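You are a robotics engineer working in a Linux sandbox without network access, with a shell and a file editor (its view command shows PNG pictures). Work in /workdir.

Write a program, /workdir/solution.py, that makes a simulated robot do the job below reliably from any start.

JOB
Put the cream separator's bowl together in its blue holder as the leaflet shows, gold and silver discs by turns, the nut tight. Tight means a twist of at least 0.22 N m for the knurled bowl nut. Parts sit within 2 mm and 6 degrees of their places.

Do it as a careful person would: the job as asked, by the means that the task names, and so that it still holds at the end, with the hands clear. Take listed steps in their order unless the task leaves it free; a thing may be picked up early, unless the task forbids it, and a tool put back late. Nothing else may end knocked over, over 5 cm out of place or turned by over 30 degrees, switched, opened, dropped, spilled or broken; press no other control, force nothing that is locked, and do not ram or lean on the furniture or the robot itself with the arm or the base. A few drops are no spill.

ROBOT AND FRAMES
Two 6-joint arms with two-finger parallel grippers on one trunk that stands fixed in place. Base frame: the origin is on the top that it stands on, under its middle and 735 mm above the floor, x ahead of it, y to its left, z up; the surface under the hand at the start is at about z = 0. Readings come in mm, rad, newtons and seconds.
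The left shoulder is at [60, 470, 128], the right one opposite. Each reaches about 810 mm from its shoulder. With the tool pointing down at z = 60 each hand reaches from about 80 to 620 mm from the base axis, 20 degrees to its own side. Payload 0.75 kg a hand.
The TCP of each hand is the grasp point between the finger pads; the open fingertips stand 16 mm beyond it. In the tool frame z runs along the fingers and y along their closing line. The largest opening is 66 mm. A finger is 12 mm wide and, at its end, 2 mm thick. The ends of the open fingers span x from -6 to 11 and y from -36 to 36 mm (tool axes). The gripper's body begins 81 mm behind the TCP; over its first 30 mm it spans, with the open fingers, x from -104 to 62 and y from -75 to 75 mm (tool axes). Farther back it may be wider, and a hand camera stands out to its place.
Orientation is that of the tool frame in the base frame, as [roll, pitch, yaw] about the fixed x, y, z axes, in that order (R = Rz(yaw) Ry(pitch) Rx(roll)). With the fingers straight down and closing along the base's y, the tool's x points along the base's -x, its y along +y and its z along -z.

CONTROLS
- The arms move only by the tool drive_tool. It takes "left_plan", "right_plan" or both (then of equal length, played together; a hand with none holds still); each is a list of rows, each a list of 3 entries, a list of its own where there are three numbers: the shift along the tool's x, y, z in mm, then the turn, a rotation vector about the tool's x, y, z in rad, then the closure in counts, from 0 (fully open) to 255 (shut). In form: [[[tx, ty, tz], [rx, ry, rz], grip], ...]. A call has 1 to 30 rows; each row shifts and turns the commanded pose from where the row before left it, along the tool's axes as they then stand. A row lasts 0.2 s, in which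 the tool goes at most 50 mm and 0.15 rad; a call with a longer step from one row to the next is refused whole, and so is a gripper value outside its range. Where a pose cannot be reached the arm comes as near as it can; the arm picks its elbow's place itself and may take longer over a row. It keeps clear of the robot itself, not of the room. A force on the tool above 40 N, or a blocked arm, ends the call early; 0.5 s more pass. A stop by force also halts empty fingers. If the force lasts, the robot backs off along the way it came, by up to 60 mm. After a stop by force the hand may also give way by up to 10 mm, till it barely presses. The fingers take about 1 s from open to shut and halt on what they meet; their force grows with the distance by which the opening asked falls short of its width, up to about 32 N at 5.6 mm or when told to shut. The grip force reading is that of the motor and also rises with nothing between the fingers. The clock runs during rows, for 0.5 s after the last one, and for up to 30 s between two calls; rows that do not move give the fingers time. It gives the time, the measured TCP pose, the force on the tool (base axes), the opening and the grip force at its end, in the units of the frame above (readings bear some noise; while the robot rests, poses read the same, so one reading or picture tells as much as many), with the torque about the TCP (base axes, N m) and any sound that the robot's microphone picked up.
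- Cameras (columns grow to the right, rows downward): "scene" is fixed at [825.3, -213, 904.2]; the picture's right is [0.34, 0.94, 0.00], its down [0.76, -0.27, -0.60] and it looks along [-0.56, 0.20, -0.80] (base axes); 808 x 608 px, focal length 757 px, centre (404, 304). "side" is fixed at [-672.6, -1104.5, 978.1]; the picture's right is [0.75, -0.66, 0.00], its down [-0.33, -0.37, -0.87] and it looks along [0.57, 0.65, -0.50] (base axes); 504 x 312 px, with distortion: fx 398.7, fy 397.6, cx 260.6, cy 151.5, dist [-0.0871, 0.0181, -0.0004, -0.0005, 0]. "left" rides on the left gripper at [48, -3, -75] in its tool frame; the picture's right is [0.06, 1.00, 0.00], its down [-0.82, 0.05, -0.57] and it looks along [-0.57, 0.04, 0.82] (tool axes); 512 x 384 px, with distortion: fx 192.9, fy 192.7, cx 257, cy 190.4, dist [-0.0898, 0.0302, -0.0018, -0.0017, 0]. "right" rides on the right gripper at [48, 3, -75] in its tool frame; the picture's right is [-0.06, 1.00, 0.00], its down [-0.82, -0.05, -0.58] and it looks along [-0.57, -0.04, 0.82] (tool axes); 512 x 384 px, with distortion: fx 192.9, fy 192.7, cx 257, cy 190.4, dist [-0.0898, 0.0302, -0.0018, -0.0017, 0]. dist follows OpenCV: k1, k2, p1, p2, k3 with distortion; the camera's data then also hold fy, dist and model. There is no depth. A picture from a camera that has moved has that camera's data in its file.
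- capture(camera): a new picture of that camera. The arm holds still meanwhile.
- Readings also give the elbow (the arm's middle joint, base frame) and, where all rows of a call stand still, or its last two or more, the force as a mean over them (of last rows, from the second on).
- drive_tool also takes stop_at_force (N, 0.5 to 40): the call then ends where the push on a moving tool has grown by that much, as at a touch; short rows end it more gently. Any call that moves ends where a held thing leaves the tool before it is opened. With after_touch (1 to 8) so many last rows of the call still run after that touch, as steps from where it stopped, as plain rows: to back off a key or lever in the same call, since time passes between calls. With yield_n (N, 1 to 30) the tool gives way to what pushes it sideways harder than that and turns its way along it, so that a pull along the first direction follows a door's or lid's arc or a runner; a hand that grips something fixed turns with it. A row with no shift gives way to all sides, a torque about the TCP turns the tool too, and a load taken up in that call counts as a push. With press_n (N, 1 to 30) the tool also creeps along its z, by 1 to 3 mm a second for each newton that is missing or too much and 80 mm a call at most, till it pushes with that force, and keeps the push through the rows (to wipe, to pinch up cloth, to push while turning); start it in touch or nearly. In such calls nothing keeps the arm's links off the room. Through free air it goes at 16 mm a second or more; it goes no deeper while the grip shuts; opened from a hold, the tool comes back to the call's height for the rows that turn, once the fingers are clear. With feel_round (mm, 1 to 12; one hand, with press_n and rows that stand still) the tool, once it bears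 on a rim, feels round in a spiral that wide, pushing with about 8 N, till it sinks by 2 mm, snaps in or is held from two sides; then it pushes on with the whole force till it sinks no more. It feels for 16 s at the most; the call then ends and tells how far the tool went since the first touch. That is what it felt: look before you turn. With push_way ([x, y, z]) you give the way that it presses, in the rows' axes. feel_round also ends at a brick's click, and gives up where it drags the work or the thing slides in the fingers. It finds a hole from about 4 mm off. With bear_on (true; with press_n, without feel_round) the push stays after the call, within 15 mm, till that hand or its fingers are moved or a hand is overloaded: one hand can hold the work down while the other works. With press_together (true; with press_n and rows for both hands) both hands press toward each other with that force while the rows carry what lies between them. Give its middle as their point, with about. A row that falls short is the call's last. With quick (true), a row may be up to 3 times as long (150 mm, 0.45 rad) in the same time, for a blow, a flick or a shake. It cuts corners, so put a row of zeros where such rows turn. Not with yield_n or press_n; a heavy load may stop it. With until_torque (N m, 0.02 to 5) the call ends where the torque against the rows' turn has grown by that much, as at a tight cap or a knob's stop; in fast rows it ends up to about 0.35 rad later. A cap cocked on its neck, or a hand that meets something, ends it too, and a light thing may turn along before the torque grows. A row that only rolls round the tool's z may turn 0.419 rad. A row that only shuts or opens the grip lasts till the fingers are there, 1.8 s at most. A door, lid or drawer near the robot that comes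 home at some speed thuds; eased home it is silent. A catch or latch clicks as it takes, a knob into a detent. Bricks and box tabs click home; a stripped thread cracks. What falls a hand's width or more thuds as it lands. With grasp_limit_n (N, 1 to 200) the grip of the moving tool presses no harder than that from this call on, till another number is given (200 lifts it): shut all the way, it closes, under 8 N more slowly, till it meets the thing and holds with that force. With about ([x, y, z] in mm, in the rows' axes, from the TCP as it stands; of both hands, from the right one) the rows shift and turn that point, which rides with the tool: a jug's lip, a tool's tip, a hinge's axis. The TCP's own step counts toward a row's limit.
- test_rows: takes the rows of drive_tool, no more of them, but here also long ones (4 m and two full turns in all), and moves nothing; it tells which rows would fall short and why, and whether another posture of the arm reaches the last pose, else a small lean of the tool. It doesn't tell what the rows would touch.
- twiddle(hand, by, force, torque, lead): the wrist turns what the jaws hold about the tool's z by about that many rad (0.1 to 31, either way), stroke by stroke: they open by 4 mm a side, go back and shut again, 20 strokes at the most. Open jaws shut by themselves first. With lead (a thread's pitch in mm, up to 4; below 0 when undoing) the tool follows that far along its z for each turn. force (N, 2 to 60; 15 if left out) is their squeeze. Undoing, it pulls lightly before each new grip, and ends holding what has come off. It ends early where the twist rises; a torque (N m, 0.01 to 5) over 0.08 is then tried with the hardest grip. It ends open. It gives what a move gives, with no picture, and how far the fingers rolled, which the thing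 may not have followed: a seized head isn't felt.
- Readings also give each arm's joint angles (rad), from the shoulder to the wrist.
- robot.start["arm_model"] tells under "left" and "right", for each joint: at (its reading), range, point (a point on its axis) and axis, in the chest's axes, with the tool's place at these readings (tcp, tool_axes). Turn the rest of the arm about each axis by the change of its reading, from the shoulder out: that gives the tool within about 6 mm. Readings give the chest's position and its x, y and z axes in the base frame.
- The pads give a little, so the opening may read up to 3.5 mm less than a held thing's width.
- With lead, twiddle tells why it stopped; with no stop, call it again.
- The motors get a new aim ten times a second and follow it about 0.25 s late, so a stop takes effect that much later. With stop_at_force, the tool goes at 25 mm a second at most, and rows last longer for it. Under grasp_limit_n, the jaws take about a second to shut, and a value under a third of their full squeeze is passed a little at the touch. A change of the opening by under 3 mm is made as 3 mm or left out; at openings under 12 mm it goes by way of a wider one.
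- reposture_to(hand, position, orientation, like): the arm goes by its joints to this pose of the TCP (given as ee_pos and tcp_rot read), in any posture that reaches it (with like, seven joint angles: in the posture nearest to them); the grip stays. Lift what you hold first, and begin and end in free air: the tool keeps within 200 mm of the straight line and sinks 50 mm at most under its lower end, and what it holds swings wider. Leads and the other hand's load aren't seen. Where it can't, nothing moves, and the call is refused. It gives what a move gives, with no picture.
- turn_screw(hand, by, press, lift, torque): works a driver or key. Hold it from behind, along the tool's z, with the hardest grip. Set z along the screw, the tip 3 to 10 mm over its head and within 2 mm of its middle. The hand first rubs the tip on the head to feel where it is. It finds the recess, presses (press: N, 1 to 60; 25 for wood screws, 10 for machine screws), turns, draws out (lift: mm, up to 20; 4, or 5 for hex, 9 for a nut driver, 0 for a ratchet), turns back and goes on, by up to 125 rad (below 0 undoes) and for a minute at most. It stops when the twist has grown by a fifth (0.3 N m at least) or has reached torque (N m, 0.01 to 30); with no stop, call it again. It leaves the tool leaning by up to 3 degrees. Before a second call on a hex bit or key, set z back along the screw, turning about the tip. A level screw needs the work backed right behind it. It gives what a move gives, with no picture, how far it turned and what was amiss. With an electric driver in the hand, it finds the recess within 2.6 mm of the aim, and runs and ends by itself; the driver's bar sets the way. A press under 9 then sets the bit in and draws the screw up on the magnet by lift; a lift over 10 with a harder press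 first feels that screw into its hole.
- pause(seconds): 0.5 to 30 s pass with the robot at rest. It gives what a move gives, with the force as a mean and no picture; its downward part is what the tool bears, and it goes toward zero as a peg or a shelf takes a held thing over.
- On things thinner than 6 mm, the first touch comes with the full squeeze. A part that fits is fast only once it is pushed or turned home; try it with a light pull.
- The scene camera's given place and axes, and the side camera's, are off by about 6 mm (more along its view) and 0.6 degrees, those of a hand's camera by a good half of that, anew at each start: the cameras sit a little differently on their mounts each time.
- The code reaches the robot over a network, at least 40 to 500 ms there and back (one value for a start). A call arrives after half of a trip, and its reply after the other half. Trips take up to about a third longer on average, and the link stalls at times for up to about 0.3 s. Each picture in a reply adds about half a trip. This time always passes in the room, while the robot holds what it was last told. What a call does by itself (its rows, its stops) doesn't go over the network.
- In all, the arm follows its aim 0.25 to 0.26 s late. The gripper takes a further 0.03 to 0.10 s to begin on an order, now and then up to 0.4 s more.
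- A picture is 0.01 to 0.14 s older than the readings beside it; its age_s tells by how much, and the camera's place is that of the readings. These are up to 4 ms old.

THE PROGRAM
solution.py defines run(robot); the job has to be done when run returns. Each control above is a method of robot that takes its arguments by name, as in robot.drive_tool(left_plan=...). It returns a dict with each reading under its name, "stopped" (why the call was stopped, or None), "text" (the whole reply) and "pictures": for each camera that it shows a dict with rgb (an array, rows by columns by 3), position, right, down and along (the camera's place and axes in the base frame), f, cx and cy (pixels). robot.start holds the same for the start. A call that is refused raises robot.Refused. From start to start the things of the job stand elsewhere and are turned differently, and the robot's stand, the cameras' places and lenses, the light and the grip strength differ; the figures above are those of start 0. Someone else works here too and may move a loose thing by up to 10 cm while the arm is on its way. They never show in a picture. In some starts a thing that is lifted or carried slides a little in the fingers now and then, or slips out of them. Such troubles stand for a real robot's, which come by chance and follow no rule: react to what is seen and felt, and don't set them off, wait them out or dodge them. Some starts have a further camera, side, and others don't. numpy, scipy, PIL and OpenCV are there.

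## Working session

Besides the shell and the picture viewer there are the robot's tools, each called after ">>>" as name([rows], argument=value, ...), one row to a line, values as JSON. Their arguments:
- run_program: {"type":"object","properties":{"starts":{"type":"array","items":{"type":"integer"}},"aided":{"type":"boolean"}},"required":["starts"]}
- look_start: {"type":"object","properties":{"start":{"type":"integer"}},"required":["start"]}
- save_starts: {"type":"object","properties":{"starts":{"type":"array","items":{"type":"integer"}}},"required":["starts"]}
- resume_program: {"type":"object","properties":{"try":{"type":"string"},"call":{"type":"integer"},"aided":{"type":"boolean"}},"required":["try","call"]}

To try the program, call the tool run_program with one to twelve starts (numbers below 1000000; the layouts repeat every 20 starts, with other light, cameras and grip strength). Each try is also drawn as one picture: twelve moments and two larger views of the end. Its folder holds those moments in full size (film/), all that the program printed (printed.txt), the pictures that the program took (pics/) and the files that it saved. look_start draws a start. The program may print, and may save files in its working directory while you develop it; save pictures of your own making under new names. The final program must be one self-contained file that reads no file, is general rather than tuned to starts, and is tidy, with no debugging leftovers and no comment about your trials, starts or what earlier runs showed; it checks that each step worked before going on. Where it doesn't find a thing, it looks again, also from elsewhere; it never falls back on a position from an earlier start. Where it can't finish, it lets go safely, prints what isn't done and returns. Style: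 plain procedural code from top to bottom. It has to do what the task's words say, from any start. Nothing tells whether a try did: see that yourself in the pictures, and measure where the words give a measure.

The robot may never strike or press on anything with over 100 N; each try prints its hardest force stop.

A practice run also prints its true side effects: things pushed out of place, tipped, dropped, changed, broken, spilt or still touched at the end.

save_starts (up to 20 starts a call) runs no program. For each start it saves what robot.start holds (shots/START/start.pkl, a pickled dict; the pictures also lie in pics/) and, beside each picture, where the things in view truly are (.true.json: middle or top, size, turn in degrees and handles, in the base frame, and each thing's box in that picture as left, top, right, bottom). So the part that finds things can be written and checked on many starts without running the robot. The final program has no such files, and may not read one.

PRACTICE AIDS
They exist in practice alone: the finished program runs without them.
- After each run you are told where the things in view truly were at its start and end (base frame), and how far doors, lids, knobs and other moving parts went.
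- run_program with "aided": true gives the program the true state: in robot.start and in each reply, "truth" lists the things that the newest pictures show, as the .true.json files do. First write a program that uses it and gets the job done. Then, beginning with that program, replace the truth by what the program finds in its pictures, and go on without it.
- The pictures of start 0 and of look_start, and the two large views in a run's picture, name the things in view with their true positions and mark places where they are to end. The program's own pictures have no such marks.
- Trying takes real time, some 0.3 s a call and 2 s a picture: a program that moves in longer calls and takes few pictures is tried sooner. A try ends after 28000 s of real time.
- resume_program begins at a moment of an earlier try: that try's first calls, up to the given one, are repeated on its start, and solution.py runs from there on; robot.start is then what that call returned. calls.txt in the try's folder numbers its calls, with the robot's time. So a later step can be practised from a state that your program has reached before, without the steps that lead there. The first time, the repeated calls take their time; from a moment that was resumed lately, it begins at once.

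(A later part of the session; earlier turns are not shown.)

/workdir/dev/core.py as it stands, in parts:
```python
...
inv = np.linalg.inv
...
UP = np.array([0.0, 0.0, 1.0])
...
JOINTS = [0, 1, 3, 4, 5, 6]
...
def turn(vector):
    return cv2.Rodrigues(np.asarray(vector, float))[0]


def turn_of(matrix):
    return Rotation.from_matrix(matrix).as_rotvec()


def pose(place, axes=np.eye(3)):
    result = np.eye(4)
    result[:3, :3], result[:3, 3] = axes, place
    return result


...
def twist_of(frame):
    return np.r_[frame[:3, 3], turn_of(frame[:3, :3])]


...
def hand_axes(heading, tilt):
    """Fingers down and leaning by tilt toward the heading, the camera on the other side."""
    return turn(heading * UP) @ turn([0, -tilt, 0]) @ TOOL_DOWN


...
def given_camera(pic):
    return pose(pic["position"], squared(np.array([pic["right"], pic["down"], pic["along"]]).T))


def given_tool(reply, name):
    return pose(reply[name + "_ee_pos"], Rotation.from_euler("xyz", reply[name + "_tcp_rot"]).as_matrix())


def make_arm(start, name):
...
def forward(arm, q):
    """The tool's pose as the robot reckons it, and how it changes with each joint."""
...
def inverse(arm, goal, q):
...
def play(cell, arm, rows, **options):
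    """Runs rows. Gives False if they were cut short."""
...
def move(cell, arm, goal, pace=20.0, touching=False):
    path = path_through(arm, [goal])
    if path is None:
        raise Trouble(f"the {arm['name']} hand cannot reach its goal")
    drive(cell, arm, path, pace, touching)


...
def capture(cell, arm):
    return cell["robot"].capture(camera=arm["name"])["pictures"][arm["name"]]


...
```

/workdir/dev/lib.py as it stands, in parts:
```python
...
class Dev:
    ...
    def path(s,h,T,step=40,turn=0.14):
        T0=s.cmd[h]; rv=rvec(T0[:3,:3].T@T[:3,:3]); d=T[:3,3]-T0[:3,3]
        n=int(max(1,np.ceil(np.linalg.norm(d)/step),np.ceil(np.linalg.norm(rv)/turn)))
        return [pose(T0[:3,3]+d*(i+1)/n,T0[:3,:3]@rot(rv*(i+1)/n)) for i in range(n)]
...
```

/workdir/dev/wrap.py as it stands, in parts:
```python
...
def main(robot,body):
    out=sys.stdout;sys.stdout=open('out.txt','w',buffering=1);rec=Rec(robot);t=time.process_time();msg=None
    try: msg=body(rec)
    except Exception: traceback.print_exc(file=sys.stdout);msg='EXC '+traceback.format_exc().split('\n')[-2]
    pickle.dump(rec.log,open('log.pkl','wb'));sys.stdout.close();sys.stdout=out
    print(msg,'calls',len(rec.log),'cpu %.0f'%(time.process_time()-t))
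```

```bash
cd /workdir/dev; cat > an1.py <<'E'
import sys,pickle; sys.path.insert(0,'/workdir/dev')
from core import *
np.set_printoptions(precision=1,suppress=True,linewidth=220,floatmode='fixed',sign='+')
run=sys.argv[1];h=sys.argv[2]
L=pickle.load(open(f'/workdir/runs/{run}/log.pkl','rb'));st=L[0][2];arm=make_arm(st,h)
cmd=given_tool(st,h);qc=arm['q'].copy();qp=qc.copy()
for i,(n,kw,r) in enumerate(L[1:],1):
    if n=='capture' and kw['camera']==h:
        q=inverse(arm,given_camera(r['pictures'][h])@inv(arm['mount']),qj);print('     cam-joint',1000*(q-qj),' cam-tool',twist_of(inv(given_tool(last,h))@forward(arm,q)[0])*[1,1,1,1e3,1e3,1e3])
    if n!='drive_tool' or h+'_plan' not in kw: continue
    Q=[qc]
    for t,w,g in kw[h+'_plan']:
        cmd=cmd@pose(t,turn(w));qc=inverse(arm,cmd,qc);Q.append(qc)
    qj=np.array(r[h+'_joint angles'])[JOINTS];qt=inverse(arm,given_tool(r,h),qj);last=r
    print(i,'%2d'%len(Q),'dcmd',1000*(Q[-1]-Q[max(0,len(Q)-5)]),'lag',1000*(qc-qj),'tool-joint',1000*(qt-qj))
print(last['text'])
E
python an1.py 006_start6 right | cut -c1-170
```

```text
3  3 dcmd [ -0.2 -38.0 +55.6  +0.7 -47.7 +18.0] lag [ +0.8 -17.6  +7.1  +3.0  -4.5  +6.1] tool-joint [+0.9 -1.0 +1.2 +1.0 -2.0 -0.1]
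     cam-joint [+1.3 +1.6 -2.3 +1.1 +1.3 +1.6]  cam-tool [+0.1 +0.2 +0.3 +1.9 +1.5 +1.3]
5 12 dcmd [-294.3 -155.7 +135.0   +8.7  +33.7 -365.4] lag [+16.1  +6.1  -4.3 -16.6  +3.9 +21.3] tool-joint [-0.6 +1.4 +0.5 +0.7 +0.8 +1.1]
21 13 dcmd [ +80.0 +216.3 -275.4  +21.1  +11.6  -94.4] lag [ -0.3 +19.8 -22.1  +6.3  +5.2  -9.5] tool-joint [-1.0 -0.4 +1.9 +1.7 -1.4 -0.9]
     cam-joint [-0.8 +0.6 +0.2 +0.2 +1.4 -0.4]  cam-tool [+0.1 -0.2 -0.0 +1.4 +2.1 -0.2]
23 10 dcmd [ -26.3  +40.4   -0.7  +70.0   +6.6 -255.4] lag [ -5.5 +11.5  +2.6  +0.9  -1.0  -0.3] tool-joint [-0.2 +0.3 -0.7 -1.2 -1.2 +0.8]
     cam-joint [-1.6 +0.3 +0.5 -1.5 -2.0 +0.6]  cam-tool [+0.7 -0.5 +0.2 +0.4 +0.5 +1.4]
25 12 dcmd [ +52.0  -44.8 +116.2 -173.8 -100.5 +331.5] lag [ +5.6 +12.7  -0.3  +4.8  +1.6  -1.1] tool-joint [+0.2 +1.0 -1.5 +0.5 +1.4 -0.6]
     cam-joint [+0.1 +0.8 +0.1 -0.5 -0.4 +1.7]  cam-tool [+0.2 -0.2 +0.2 +0.6 -0.5 +1.5]
27 10 dcmd [ -14.3 +154.1 -223.4  +25.3 +178.9 +158.9] lag [ -7.2 +17.5 -22.2  +5.0  +8.9  +6.9] tool-joint [+0.5 +1.6 -1.8 -1.1 +2.0 +1.6]
     cam-joint [+0.0 +1.4 -0.7 -0.2 +1.6 +2.3]  cam-tool [+0.2 -0.2 +0.3 -0.1 +1.0 +1.3]
29 11 dcmd [-188.8  +74.2 -162.9  +47.2 +166.0 -146.5] lag [ +2.6  +6.8  -8.5 -13.0  +2.9  +4.2] tool-joint [-0.6 +2.0 -0.9 -1.0 +0.2 +1.8]
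     cam-joint [-0.9 +1.8 -2.0 -0.7 +2.7 +2.4]  cam-tool [+0.3 -0.1 -0.5 +0.0 +1.1 +0.6]
31  7 dcmd [ +79.3 -275.4 +364.8   -9.7  -95.2 +214.1] lag [ +7.5  -2.1  -0.9  -5.4  +2.1 +10.9] tool-joint [-0.5 +0.5 +0.4 +1.1 -0.2 -1.0]
     cam-joint [+0.4 +2.5 -2.5 +0.2 +2.1 +2.4]  cam-tool [-0.1 +0.3 -0.2 +1.6 +0.7 +2.4]
33  7 dcmd [+212.4 -116.4 +123.5   +3.6   -6.6 +277.4] lag [ +8.8  -4.2  +6.1  -1.9  +3.6 +10.6] tool-joint [-0.0 -0.1 -0.1 -0.8 +1.1 +1.3]
     cam-joint [-1.2 -1.5 +1.8 +0.3 +1.0 +1.4]  cam-tool [+0.1 -0.5 +0.1 -0.4 +1.0 +1.4]
35  9 dcmd [-307.1  -40.3   +0.7   -0.1  +23.3 -451.1] lag [ +8.1  -0.0  -5.0 -14.1  +7.1  +8.1] tool-joint [-0.3 +1.1 -0.2 +0.4 +0.6 -0.3]
53 14 dcmd [ +57.9 +233.3 -308.4  +32.7   +2.3 -110.3] lag [+5.7 +2.9 +1.3 +3.8 -8.2 -4.9] tool-joint [-0.2 +1.0 -1.4 -0.8 +0.2 +1.9]
54  4 dcmd [-10.1 -18.9 +47.7  +5.8 -46.3  -3.5] lag [ -4.4 -14.0  +2.0  +5.6  -2.5  -1.4] tool-joint [-0.7 +0.5 -0.7 +0.1 +0.3 +0.6]
55  3 dcmd [ -2.0 -10.9 +15.3  +0.9 -16.2 +12.0] lag [ -6.4 -12.9  +1.3  +3.5  +0.4  +3.6] tool-joint [-0.6 +0.8 -0.7 +0.9 +0.7 +1.5]
56  7 dcmd [ -1.4 +14.3  +9.6  -5.4  -9.1  -2.0] lag [-4.4 +8.5 +1.6 +0.4 -1.3 -1.4] tool-joint [+0.4 -0.3 +1.7 -0.7 -2.6 -0.3]
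57  5 dcmd [+10.0  +3.1 -15.9  +8.0  +7.4  -8.9] lag [+5.6 +7.7 -9.3 +1.4 +1.0 +1.7] tool-joint [+0.4 +0.1 -0.4 -0.2 -0.5 +1.3]
58  5 dcmd [ +0.9 -20.1  -1.9  -8.0  +0.2 +12.0] lag [ +6.4 -12.4  -7.1  +0.4  +1.2  +6.7] tool-joint [+0.5 -2.0 +1.7 +0.9 -2.7 -2.1]
59  5 dcmd [ +0.8 +20.0  -0.2  +8.0  +2.5  +3.5] lag [+5.2 +7.6 -7.3 +8.5 -1.3 +3.2] tool-joint [-0.1 -1.6 +0.1 +0.7 +0.2 -0.9]
60  7 dcmd [  +3.9 -265.1 +367.3   -0.5 -104.6   +1.6] lag [+5.1 -4.6 -2.1 +5.9 +0.2 +3.2] tool-joint [-0.2 +0.0 -0.5 +1.6 -0.1 -1.8]
61  7 dcmd [  -3.6 +281.7 -464.7   -0.7 +182.8   -3.4] lag [ -6.7 +19.0 -29.0  +2.1 +14.6  -2.4] tool-joint [-0.2 +0.7 -2.0 +2.2 +2.1 -3.2]
62  6 dcmd [ -2.0  +8.6 +24.3  -3.8 -25.8  -3.9] lag [ -7.0 +11.7  +1.0  -2.3  +2.3  +0.2] tool-joint [-1.0 +0.5 -0.9 +0.6 +0.4 -1.9]
63  3 dcmd [ +0.3 -19.1 +27.8  -2.7 -20.7  +1.3] lag [-4.7 -7.4 -2.2 -1.9 +0.6 +1.5] tool-joint [+1.0 -0.7 +1.8 +0.8 -1.2 -1.8]
64  3 dcmd [ +0.3  -3.5 +14.8  +0.1 -16.1  +1.3] lag [ -4.4 -10.9  +8.7  -1.8 -10.4  +2.8] tool-joint [+0.6 -1.1 +2.3 +0.3 -2.3 -0.4]
65  4 dcmd [+9.3 -3.0 +4.2 +0.5 -9.9 -0.1] lag [ +4.9 -12.0  +2.9  +2.7  -3.3  +2.7] tool-joint [+0.7 +0.2 +0.9 -0.9 -1.3 +1.3]
66  4 dcmd [ +0.6  -2.5 -15.8  +7.2  +6.0  -1.8] lag [ +5.5 -13.4  -9.9  +0.9  -5.3  +0.9] tool-joint [+1.3 +0.5 +0.5 -0.5 -0.1 +1.0]
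67  3 dcmd [-0.0 -1.6 -0.9 -8.0 -6.0 -1.4] lag [ +3.5 -13.1 -10.8  -2.1  -4.3  -0.6] tool-joint [-0.7 +0.6 -1.2 +0.3 +1.4 -0.2]
68  7 dcmd [  +3.8 -262.6 +365.1   -1.8 -100.1   +5.0] lag [+5.5 -2.1 -6.3 +0.6 +8.4 +8.2] tool-joint [-0.1 -0.4 -0.2 +0.9 -0.6 -0.3]
69 12 dcmd [-303.0  -11.0  -34.1  +13.3 +149.4 -111.0] lag [ +7.1 +16.0 -20.3 -17.3 +11.3 +14.2] tool-joint [+0.2 -1.3 +0.5 -1.4 -0.3 +1.4]
time_s: 114.6
left_ee_pos: [293.3, 409.9, 220.8]
left_tcp_rot: [-3.126, 0.017, 2.878]
left_ft_force: [-0.9, 0.1, -0.3]
left_moment: [-0.02, -0.03, 0.1]
left_width: 66.1
left_finger_force: 0.1
left_joint angles: [0.239, -0.401, 0.0, 1.995, 0.016, 1.531, -0.026]
left_elbow: [-1.1, 484.8, 427.0]
right_ee_pos: [279.1, -405.5, 219.1]
right_tcp_rot: [3.065, -0.019, -2.875]
right_ft_force: [-4.2, 0.2, -2.9]
right_moment: [-0.01, -0.09, -0.12]
right_width: 66.1
right_finger_force: 0.0
right_joint angles: [0.22, -0.417, 0.0, 2.016, 0.077, 1.567, -0.049]
right_elbow: [-5.0, -485.0, 426.0]
right joints allow a turn about the tool's z of: [2.967, -2.967]
chest position: [0.2, 0.2, 128.0]
chest axes: [[1.0, 0.0, 0.0], [0.0, 1.0, 0.0], [0.0, 0.0, 1.0]]
```

```bash
cd /workdir/runs/005_start3; cat solution.py; python - <<'E'
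import sys,pickle; sys.path.insert(0,'/workdir/dev')
from core import *
np.set_printoptions(precision=1,suppress=True,linewidth=220,floatmode='fixed',sign='+')
L=pickle.load(open('log.pkl','rb'));st=L[0]['r'];qp=None
n=0
for e in L:
    if e['kind']=='move':
        h=e['h'];arm=make_arm(st,h);M=given_tool(e['r'],h);T=e['path'][-1];q=inverse(arm,M,e['qc'])
        n+=1
        if n<48:print(e['tag'],len(e['path']),'dcmd',1000*(e['qc']-qp) if qp is not None else '','lag',1000*(e['qc']-q),twist_of(inv(T)@M)*[1,1,1,1e3,1e3,1e3])
        qp=e['qc']
E
```

```text
import sys; sys.path.insert(0,'/workdir/dev')
from lib import *
def run(robot):
    sys.stdout=open('out.txt','w')
    d=Dev(robot)
    h='right'
    d.go('left',tool([330,380,250],-0.3,0))
    for T in (tool([300,-60,190],1.0,0.3),tool([300,-330,190],0.4,0.0)):
        d.go(h,T); q0=d.q[h].copy(); s=0
        for k in [4]*12+[-4]*24+[2]*10+[15]*3+[-30,-30,30,30,-50,0,0]:
            s+=k
            d.play(h,[fk(d.arm[h],q0+s*1e-3*np.array([1,1,-1,1,1,1]))],still=0,tag=s)
    d.save()
None 7 dcmd  lag [+13.3  -2.6  -5.9 -12.6 +10.6 +11.4] [ -1.4  +1.3  +2.3 +12.6  -2.0  -1.4]
None 8 dcmd [+725.4 +443.4 -290.8  -15.1 -452.4  +29.2] lag [ +4.3 -14.2  +2.4  +3.0  -0.4  -7.2] [ +0.3  -2.5  +5.9  +4.6 +12.0 +10.0]
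4 1 dcmd [+4.0 +4.0 -4.0 +4.0 +4.0 +4.0] lag [-0.7 -8.4 -5.5 +7.2 +7.7 -3.3] [+0.8 -0.9 +5.3 +6.7 +5.8 -0.4]
8 1 dcmd [+4.0 +4.0 -4.0 +4.0 +4.0 +4.0] lag [ +3.5  -3.9 -10.3  +5.7  +5.2  +1.1] [+2.3 -2.8 +4.5 +6.7 +8.6 -0.1]
12 1 dcmd [+4.0 +4.0 -4.0 +4.0 +4.0 +4.0] lag [ +2.5  +0.1 -10.4  +6.1  +1.7  -0.2] [+2.7 -2.5 +2.7 +6.8 +8.3 +0.3]
16 1 dcmd [+4.0 +4.0 -4.0 +4.0 +4.0 +4.0] lag [ +3.0  +3.8 -10.4  +6.0  +2.2  +1.0] [+2.3 -2.7 +0.9 +6.7 +3.9 -0.4]
20 1 dcmd [+4.0 +4.0 -4.0 +4.0 +4.0 +4.0] lag [ +1.3  +8.2 -13.9 +11.7  +5.3  -1.1] [ +2.4  -3.0  -0.2 +11.2  -0.4  -2.0]
24 1 dcmd [+4.0 +4.0 -4.0 +4.0 +4.0 +4.0] lag [ +2.6  +6.5 -13.2 +10.2  +5.6  +0.3] [ +2.2  -3.3  +0.4 +10.3  +0.2  -1.6]
28 1 dcmd [+4.0 +4.0 -4.0 +4.0 +4.0 +4.0] lag [+3.9 +4.8 -9.5 +9.4 +1.1 +2.4] [ +2.0  -3.8  +0.2 +10.0  +2.8  -2.0]
32 1 dcmd [+4.0 +4.0 -4.0 +4.0 +4.0 +4.0] lag [+4.2 +5.8 -9.9 +8.9 -0.1 +3.3] [+2.3 -3.9 -0.2 +9.8 +3.3 -2.4]
36 1 dcmd [+4.0 +4.0 -4.0 +4.0 +4.0 +4.0] lag [ +2.8  +8.5 -11.9 +10.1  +2.6  +3.1] [ +2.2  -3.4  -0.9 +10.2  -0.2  -3.9]
40 1 dcmd [+4.0 +4.0 -4.0 +4.0 +4.0 +4.0] lag [ +1.9  +5.9  -7.9 +11.7  -0.4  +3.0] [ +1.7  -3.3  -0.8 +11.6  +1.3  -5.2]
44 1 dcmd [+4.0 +4.0 -4.0 +4.0 +4.0 +4.0] lag [+3.4 +4.7 -4.7 +2.2 -4.0 +4.1] [+1.6 -2.2 -1.1 +3.2 +3.6 -1.5]
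48 1 dcmd [+4.0 +4.0 -4.0 +4.0 +4.0 +4.0] lag [+3.3 +8.2 -8.0 +5.5 +4.1 +4.5] [+0.7 -2.7 -1.9 +5.6 -5.0 -3.2]
44 1 dcmd [-4.0 -4.0 +4.0 -4.0 -4.0 -4.0] lag [-0.6 +3.4 -2.4 +0.8 +2.4 +1.0] [-0.0 +0.2 -1.1 +0.2 -3.4 -1.9]
40 1 dcmd [-4.0 -4.0 +4.0 -4.0 -4.0 -4.0] lag [-4.0 -0.1 +0.2 +2.7 +1.6 -2.4] [-0.3 +1.4 -0.2 +1.4 -1.8 -2.4]
36 1 dcmd [-4.0 -4.0 +4.0 -4.0 -4.0 -4.0] lag [-7.4 -4.3 +3.9 +1.0 -2.0 -7.6] [-0.2 +3.4 +0.8 -0.8 +2.7 +0.1]
32 1 dcmd [-4.0 -4.0 +4.0 -4.0 -4.0 -4.0] lag [ -8.3  -8.6  +8.5  +3.6  -7.1 -10.9] [-0.3 +3.3 +1.6 +1.8 +7.2 +1.6]
28 1 dcmd [-4.0 -4.0 +4.0 -4.0 -4.0 -4.0] lag [ -7.2 -13.0  +5.6  +4.9  +0.4  -7.8] [-0.7 +2.5 +4.4 +3.3 +6.7 -0.9]
24 1 dcmd [-4.0 -4.0 +4.0 -4.0 -4.0 -4.0] lag [ -8.5 -16.9  +8.5  +2.3  -2.8  -9.7] [ -0.5  +3.7  +5.5  +0.8 +11.1  +0.7]
20 1 dcmd [-4.0 -4.0 +4.0 -4.0 -4.0 -4.0] lag [ -9.4 -19.2  +8.7  +5.0  -4.2 -13.1] [ -0.1  +3.6  +6.5  +3.3 +14.5  +2.2]
16 1 dcmd [-4.0 -4.0 +4.0 -4.0 -4.0 -4.0] lag [-11.3 -18.4  +6.8  +7.5  -2.6 -14.5] [ +0.1  +4.0  +6.7  +4.9 +13.9  +0.8]
12 1 dcmd [-4.0 -4.0 +4.0 -4.0 -4.0 -4.0] lag [ -7.6 -19.8  +7.9  +3.9  -5.5 -12.2] [ +0.4  +2.9  +7.0  +2.7 +17.2  +3.3]
8 1 dcmd [-4.0 -4.0 +4.0 -4.0 -4.0 -4.0] lag [-10.3 -17.9  +6.6  +6.2  -3.6 -16.2] [ +0.3  +3.8  +6.4  +3.8 +14.5  +3.9]
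4 1 dcmd [-4.0 -4.0 +4.0 -4.0 -4.0 -4.0] lag [ -7.5 -19.9  +9.4  +1.9  -6.4 -11.6] [ +0.1  +3.3  +6.6  +0.6 +16.8  +3.6]
0 1 dcmd [-4.0 -4.0 +4.0 -4.0 -4.0 -4.0] lag [-10.2 -17.4  +7.2  +3.2  -2.1  -7.7] [ -0.3  +4.4  +6.0  +0.6 +12.0  -3.4]
-4 1 dcmd [-4.0 -4.0 +4.0 -4.0 -4.0 -4.0] lag [ -5.3 -20.8  +9.1  -2.0  -4.4  -0.8] [ -0.2  +3.0  +7.1  -2.7 +16.1  -3.7]
-8 1 dcmd [-4.0 -4.0 +4.0 -4.0 -4.0 -4.0] lag [ -7.2 -16.2  +2.3  -0.9  +0.6  -4.9] [ +0.6  +3.7  +6.7  -2.4 +13.3  -1.9]
-12 1 dcmd [-4.0 -4.0 +4.0 -4.0 -4.0 -4.0] lag [-7.9 -9.8 -7.0 +1.2 +8.3 -5.5] [+1.5 +3.7 +6.3 -1.1 +8.3 -2.9]
-16 1 dcmd [-4.0 -4.0 +4.0 -4.0 -4.0 -4.0] lag [ -7.4 -12.6  -4.0  +0.6  +4.2  -4.6] [ +1.6  +3.6  +6.8  -1.5 +12.3  -3.1]
-20 1 dcmd [-4.0 -4.0 +4.0 -4.0 -4.0 -4.0] lag [ -6.3 -12.1  -1.7  +2.0  +0.3  -4.0] [ +1.5  +2.8  +5.9  +0.1 +13.3  -3.2]
-24 1 dcmd [-4.0 -4.0 +4.0 -4.0 -4.0 -4.0] lag [ -9.6 -14.4  +0.9  -0.3  -2.0  -7.2] [ +1.4  +4.8  +6.2  -3.0 +15.2  -2.3]
-28 1 dcmd [-4.0 -4.0 +4.0 -4.0 -4.0 -4.0] lag [-10.9  -9.8  -4.7  +1.7  +3.8 -11.4] [ +1.6  +5.0  +5.5  -1.9 +10.2  -0.2]
-32 1 dcmd [-4.0 -4.0 +4.0 -4.0 -4.0 -4.0] lag [-10.0 -13.7  -0.7  -0.6  +0.9 -11.5] [ +1.2  +5.1  +6.2  -3.7 +13.1  +1.7]
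-36 1 dcmd [-4.0 -4.0 +4.0 -4.0 -4.0 -4.0] lag [-10.7 -14.4  +2.6  +0.6  -3.5 -10.7] [ +1.0  +5.2  +5.6  -2.9 +14.8  -0.2]
-40 1 dcmd [-4.0 -4.0 +4.0 -4.0 -4.0 -4.0] lag [-11.7  -8.9  -5.3  +3.2  +3.9 -14.3] [+1.6 +5.2 +5.1 -1.1 +9.7 +1.2]
-44 1 dcmd [-4.0 -4.0 +4.0 -4.0 -4.0 -4.0] lag [-13.2 -12.3  -1.6  +1.6  -0.4 -16.9] [ +1.5  +6.2  +5.7  -3.0 +13.5  +3.1]
-48 1 dcmd [-4.0 -4.0 +4.0 -4.0 -4.0 -4.0] lag [-10.2  -7.5  -6.7  +0.1  +4.4 -14.0] [+1.8 +5.1 +4.9 -3.6 +9.2 +3.6]
-46 1 dcmd [+2.0 +2.0 -2.0 +2.0 +2.0 +2.0] lag [ -7.8  -5.4  -8.6  +1.9  +6.2 -11.6] [+1.9 +3.7 +4.4 -1.2 +7.3 +2.6]
-44 1 dcmd [+2.0 +2.0 -2.0 +2.0 +2.0 +2.0] lag [ -6.5  -3.4 -10.1  +5.5  -2.4 -11.2] [ +3.9  +2.3  +3.9  +2.6 +15.4  +2.0]
-42 1 dcmd [+2.0 +2.0 -2.0 +2.0 +2.0 +2.0] lag [ -4.4  -0.5 -12.7  +7.5  +1.3  -9.2] [ +3.8  +1.0  +3.4  +5.1 +11.5  +1.1]
-40 1 dcmd [+2.0 +2.0 -2.0 +2.0 +2.0 +2.0] lag [ -1.7  +1.4 -13.8  +7.4  +2.8  -3.8] [+3.8 -0.3 +2.9 +5.9 +9.5 -1.7]
-38 1 dcmd [+2.0 +2.0 -2.0 +2.0 +2.0 +2.0] lag [-2.1 +3.6 -5.9 +4.7 -5.7 -5.3] [+2.6 +0.1 -0.3 +3.7 +7.8 +1.2]
-36 1 dcmd [+2.0 +2.0 -2.0 +2.0 +2.0 +2.0] lag [-1.4 +5.6 -6.8 +7.2 -4.8 -4.6] [+2.6 -0.7 -1.0 +6.1 +5.9 +0.2]
-34 1 dcmd [+2.0 +2.0 -2.0 +2.0 +2.0 +2.0] lag [-1.0 +7.5 -8.5 +8.7 -1.1 -4.0] [+2.2 -1.2 -1.4 +7.6 +1.9 -0.6]
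-32 1 dcmd [+2.0 +2.0 -2.0 +2.0 +2.0 +2.0] lag [ -3.1  +9.1  -9.2 +11.0  -0.2  -5.9] [+2.1 -0.6 -2.0 +9.0 -0.0 -1.6]
-30 1 dcmd [+2.0 +2.0 -2.0 +2.0 +2.0 +2.0] lag [ -0.7 +11.2 -12.6  +6.1 +11.1  -3.0] [+0.8 -0.8 -2.0 +5.1 -9.9 -0.3]
```

```bash
cd /workdir/dev; cat > /workdir/solution.py <<'E'
import sys; sys.path.insert(0,'/workdir/dev')
import wrap,pickle
from core import *
np.set_printoptions(precision=1,suppress=True,linewidth=220,floatmode='fixed',sign='+')
def body(robot):
    cell={'robot':robot,'parts':[],'arms':[make_arm(robot.start,n) for n in('left','right')]}
    left,arm=cell['arms']
    move(cell,left,pose([300,380,250],hand_axes(-.3,0)),40.)
    h=1.0;R=turn(h*UP)
    move(cell,arm,pose([300,-20,250],hand_axes(h,.35)),40.);move(cell,arm,pose([300,-20,210],hand_axes(h,.35)),10.)
    def meas():
        T=given_camera(capture(cell,arm))@inv(arm['mount']);return T,inverse(arm,T,arm['q'])
    T0,q0=meas()
    def step(tag,rows,**kw):
        nonlocal T0,q0
        play(cell,arm,rows,**kw);T,q=meas()
        print(tag,'dp',10*(T[:3,3]-T0[:3,3])@R,'drot',1000*turn_of(T[:3,:3]@T0[:3,:3].T)@R,'dq',1000*(q-q0));T0,q0=T,q
    Z=[[0,0,0],[0,0,0],0]
    def down(d): return [(T0[:3,:3].T@[0,0,-d]).tolist(),[0,0,0],0]
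    for k in range(5): step('zero',[Z])
    for k in range(8): step('tiny',[down(.02),Z])
    for k in range(6): step('tiny10',[down(.02)]*10+[Z])
    for k in range(10): step('d2',[down(2),Z])
    for k in range(6): step('d5x1',[down(1)]*5+[Z])
    for j in(4,3):
      for s in(3,3,3,3,-3,-3,-3,-3,-3,-3):
        D=twist_of(inv(forward(arm,q0)[0])@forward(arm,q0+s*1e-3*np.eye(6)[j])[0]).tolist();step('j%d %d'%(j,s),[[D[:3],D[3:],0],Z])
    return 'ok'
def run(robot): wrap.main(robot,body)
E
```

```text
(no output)
```

>>> run_program(starts=[6], aided=true)

```text
start 6: the program ran to its end; ended at 103 s after 114 calls; force stops 0; side effects: none; picture: runs/007_start6/film.png
truly, at the start (base frame, mm): bowl spindle middle [452.0, -60.0, 64.0], turned 40.0 degrees; sealing ring middle [415.0, -260.0, 22.0], turned -90.0 degrees; milk distributor middle [510.0, -370.0, 36.0], turned -65.0 degrees; pipped disc middle [340.0, 270.0, 32.0], turned -90.0 degrees; plain disc middle [250.0, 185.0, 32.0], turned -90.0 degrees; pipped disc middle [250.0, 355.0, 32.0], turned -90.0 degrees; plain disc middle [340.0, 185.0, 32.0], turned -90.0 degrees; pipped disc middle [430.0, 270.0, 32.0], turned -90.0 degrees; plain disc middle [340.0, 355.0, 32.0], turned -90.0 degrees; pipped disc middle [430.0, 185.0, 32.0], turned -90.0 degrees; plain disc middle [250.0, 270.0, 32.0], turned -90.0 degrees; necked top disc middle [430.0, 355.0, 39.0], turned -90.0 degrees; bowl hood middle [276.0, -241.0, 46.0], turned 12.0 degrees; knurled bowl nut middle [302.0, -327.0, 18.0], turned -46.0 degrees; separator bowl holder middle [335.0, 15.0, 24.0], turned -90.0 degrees; separator parts board middle [345.0, 15.0, 20.0], turned -90.0 degrees
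truly, at the end (base frame, mm): bowl spindle middle [452.0, -60.0, 64.0], turned 40.0 degrees; sealing ring middle [415.0, -260.0, 22.0], turned -90.0 degrees; milk distributor middle [510.0, -370.0, 36.0], turned -65.0 degrees; pipped disc middle [340.0, 270.0, 32.0], turned -90.0 degrees; plain disc middle [250.0, 185.0, 32.0], turned -90.0 degrees; pipped disc middle [250.0, 355.0, 32.0], turned -90.0 degrees; plain disc middle [340.0, 185.0, 32.0], turned -90.0 degrees; pipped disc middle [430.0, 270.0, 32.0], turned -90.0 degrees; plain disc middle [340.0, 355.0, 32.0], turned -90.0 degrees; pipped disc middle [430.0, 185.0, 32.0], turned -90.0 degrees; plain disc middle [250.0, 270.0, 32.0], turned -90.0 degrees; necked top disc middle [430.0, 355.0, 39.0], turned -90.0 degrees; bowl hood middle [276.0, -241.0, 46.0], turned 12.0 degrees; knurled bowl nut middle [302.0, -327.0, 18.0], turned -46.0 degrees; separator bowl holder middle [335.0, 15.0, 24.0], turned -90.0 degrees; separator parts board middle [345.0, 15.0, 20.0], turned -90.0 degrees
ok calls 115 cpu 1
```

```bash
cd /workdir/runs; cat 007_start6/out.txt
```

```text
zero dp [-1.2 -0.6 -2.4] drot [+0.0 +0.6 -0.0] dq [-0.1 -0.0 +0.7 +0.1 -0.1 -0.1]
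zero dp [-0.3 -0.1 -2.4] drot [-0.0 +0.6 -0.1] dq [-0.0 +0.3 +0.2 -0.0 +0.1 +0.1]
zero dp [-2.1 -1.3 -1.5] drot [-0.2 +0.8 -0.1] dq [-0.2 -0.3 +0.7 -0.1 +0.3 -0.1]
zero dp [-0.2 -0.1 -2.3] drot [-0.0 +0.4 -0.1] dq [-0.0 +0.2 +0.3 +0.0 -0.1 +0.1]
zero dp [-1.1 -0.6 -1.3] drot [-0.0 +0.4 -0.0] dq [-0.1 -0.1 +0.5 +0.0 +0.1 -0.1]
tiny dp [+0.3 -0.9 -2.3] drot [-0.0 +0.5 -0.1] dq [-0.2 +0.4 +0.1 +0.1 -0.0 -0.1]
tiny dp [+0.1 +1.4 -5.3] drot [+0.3 +0.4 -0.2] dq [+0.2 +0.4 +1.2 +0.1 -1.2 +0.5]
tiny dp [-0.2 -0.0 -1.3] drot [-0.1 +0.4 +0.0] dq [+0.0 +0.2 +0.1 -0.0 +0.1 -0.0]
tiny dp [-1.0 -0.6 -2.3] drot [+0.0 +0.4 -0.1] dq [-0.1 -0.1 +0.9 +0.1 -0.4 -0.0]
tiny dp [+0.4 -0.9 -1.2] drot [+0.0 +0.3 -0.1] dq [-0.2 +0.3 -0.1 +0.1 +0.1 -0.2]
tiny dp [-0.2 -0.1 -1.2] drot [+0.0 +0.3 -0.1] dq [-0.0 +0.2 +0.1 +0.0 +0.0 +0.1]
tiny dp [-0.4 -1.3 +1.9] drot [-0.2 +0.1 +0.4] dq [-0.2 -0.1 -0.5 +0.0 +0.7 -0.7]
tiny dp [-0.1 -0.0 -1.1] drot [-0.0 +0.2 -0.0] dq [+0.0 +0.1 +0.2 -0.0 -0.1 +0.0]
tiny10 dp [+0.3 -1.0 -2.3] drot [-0.0 +0.4 -0.1] dq [-0.2 +0.4 +0.1 +0.0 -0.1 -0.1]
tiny10 dp [-1.1 -0.5 -2.3] drot [+0.0 +0.4 -0.0] dq [-0.1 -0.1 +0.8 +0.1 -0.3 -0.1]
tiny10 dp [-1.1 -4.2 -2.3] drot [+0.2 +0.4 -0.3] dq [-1.0 -0.3 +1.1 +0.5 -0.5 -0.8]
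tiny10 dp [-0.2 -0.0 -1.2] drot [-0.0 +0.3 -0.0] dq [+0.0 +0.1 +0.1 -0.0 +0.0 +0.0]
tiny10 dp [+0.4 -0.9 -1.1] drot [+0.0 +0.2 -0.1] dq [-0.2 +0.3 -0.1 +0.1 +0.0 -0.1]
tiny10 dp [-0.1 -0.0 -1.1] drot [+0.0 +0.2 -0.0] dq [-0.0 +0.1 +0.2 +0.0 -0.1 +0.0]
d2 dp [+8.8 +3.3 +2.0] drot [+0.5 -4.3 +0.1] dq [+0.5 +0.3 -0.2 -0.1 -4.4 +0.5]
d2 dp [ +1.6  +0.8 -19.1] drot [+0.1 -1.3 +0.2] dq [+0.1 -0.1 +6.8 -0.0 -8.0 +0.1]
d2 dp [ +3.2  +1.5 -14.2] drot [-0.1 -1.2 -0.1] dq [+0.4 +0.6 +4.1 -0.4 -5.9 +0.7]
d2 dp [ +0.5  -2.3 -16.7] drot [-0.0 -0.5 -0.0] dq [-0.5 +0.0 +5.6 +0.0 -6.1 -0.3]
d2 dp [ -0.1  -1.2 -13.7] drot [+0.2 -0.4 +0.1] dq [-0.4 -0.1 +4.9 +0.3 -5.2 -0.4]
d2 dp [ +1.2  -1.4 -23.8] drot [+0.1 -0.3 +0.3] dq [-0.4 +0.7 +7.1 +0.2 -8.0 -0.5]
d2 dp [ -1.3  -0.5 -14.6] drot [-0.2 +0.9 +0.2] dq [-0.1 +0.4 +4.1 -0.1 -3.6 -0.2]
d2 dp [ -3.6  +1.2 -17.4] drot [-0.0 +0.5 -0.3] dq [+0.4 -0.5 +6.4 -0.3 -5.4 +0.9]
d2 dp [ +4.4  -1.1 -15.6] drot [+0.5 -2.0 +0.1] dq [-0.5 +0.6 +4.8 +0.4 -7.5 -0.4]
d2 dp [ +1.3  -1.3 -19.8] drot [-0.2 -0.3 +0.7] dq [-0.3 +0.7 +5.6 +0.0 -6.7 -0.9]
d5x1 dp [ -4.4  -0.4 -48.9] drot [+0.2 -0.2 -0.1] dq [ -0.1  -0.2 +16.6  -0.0 -16.6  +0.5]
d5x1 dp [ +3.1  +0.5 -34.8] drot [+0.3 -1.7 +0.2] dq [ -0.0  +1.3 +10.2  +0.0 -13.1  +0.2]
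d5x1 dp [ -1.4  -0.5 -54.7] drot [-0.3 +1.1 +0.2] dq [ -0.1  +2.4 +14.6  -0.3 -15.9  +0.2]
d5x1 dp [ -1.0  -1.6 -51.8] drot [+0.1 -0.2 +0.4] dq [ -0.4  +1.8 +14.8  +0.2 -16.9  -0.4]
d5x1 dp [ -1.2  +0.2 -42.8] drot [-0.3 -0.3 +0.0] dq [ +0.2  +1.6 +12.1  -0.6 -14.0  +0.7]
d5x1 dp [ +3.0  +0.0 -55.8] drot [+0.0 +1.1 +0.1] dq [ -0.1  +4.8 +11.5  -0.0 -15.1  +0.2]
j4 3 dp [+1.1 +0.5 -2.7] drot [+0.0 -0.5 -0.0] dq [+0.1 +0.3 +0.6 -0.1 -1.4 +0.2]
j4 3 dp [-14.5  -0.9 -15.5] drot [-0.7 +9.3 -0.5] dq [+0.1 +1.6 +0.8 -0.0 +7.0 +0.5]
j4 3 dp [-0.3 -0.1 -2.4] drot [-0.1 +0.5 -0.1] dq [+0.0 +0.4 +0.1 -0.1 +0.0 +0.1]
j4 3 dp [-2.2 -3.5 -7.9] drot [-0.5 +1.4 +0.1] dq [-0.6 +0.5 +1.7 -0.1 -0.8 -0.7]
j4 -3 dp [-1.4 -0.6 -1.7] drot [-0.1 +1.0 -0.1] dq [-0.1 +0.2 -0.0 +0.0 +0.8 -0.1]
j4 -3 dp [-1.4 -0.6 -1.7] drot [-0.1 +1.0 -0.0] dq [-0.1 +0.2 +0.0 +0.0 +0.8 -0.1]
j4 -3 dp [+0.8 +0.5 +0.0] drot [-0.0 -0.0 -0.0] dq [+0.1 +0.3 -0.4 -0.1 +0.1 +0.2]
j4 -3 dp [-4.7 +0.9 -5.4] drot [-0.4 +5.0 -0.0] dq [+0.3 +1.8 -1.9 +0.1 +5.1 +0.2]
j4 -3 dp [+26.9  +2.8  +7.8] drot [ +1.8 -14.2  +0.4] dq [ -0.2  +0.1  +0.3  +0.5 -14.7  -0.2]
j4 -3 dp [-6.3 +1.8 -4.0] drot [+0.6 +2.9 -0.3] dq [+0.2 -0.1 +0.9 +0.7 +2.1 +0.4]
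j3 3 dp [-0.1 -0.0 -0.2] drot [-0.0 +0.3 -0.0] dq [-0.0 +0.1 -0.2 +0.0 +0.3 -0.0]
j3 3 dp [+4.0 +4.4 +0.5] drot [+3.2 -2.2 -0.4] dq [-0.3 -0.0 +0.4 +3.1 -2.9 -0.4]
j3 3 dp [-0.1 +0.0 -1.1] drot [+0.0 +0.1 -0.0] dq [-0.0 +0.1 +0.2 +0.0 -0.2 -0.0]
j3 3 dp [-0.7 +0.9 -1.1] drot [+0.0 +0.2 +0.0] dq [+0.2 -0.0 +0.3 -0.0 -0.1 +0.2]
j3 -3 dp [-0.1 +0.0 -0.2] drot [-0.0 +0.2 +0.0] dq [+0.0 +0.1 -0.2 +0.0 +0.3 -0.1]
j3 -3 dp [+0.9 +0.6 +0.1] drot [+0.1 -0.1 -0.0] dq [+0.1 +0.2 -0.4 +0.0 +0.0 +0.1]
j3 -3 dp [+0.6 -0.8 +0.0] drot [+0.3 -0.0 -0.2] dq [-0.3 +0.1 -0.2 +0.3 +0.0 -0.2]
j3 -3 dp [+1.0 -4.2 +0.3] drot [-2.8 -0.3 +0.5] dq [+0.1 +0.1 -0.3 -2.9 +0.1 +0.1]
j3 -3 dp [+0.5 -0.9 -0.0] drot [-0.0 +0.0 -0.1] dq [-0.2 +0.2 -0.2 -0.0 +0.1 -0.1]
j3 -3 dp [+2.8 -2.3 +2.1] drot [-2.8 -1.5 +0.6] dq [+0.6 -0.0 -0.4 -3.2 -0.9 +0.6]
```

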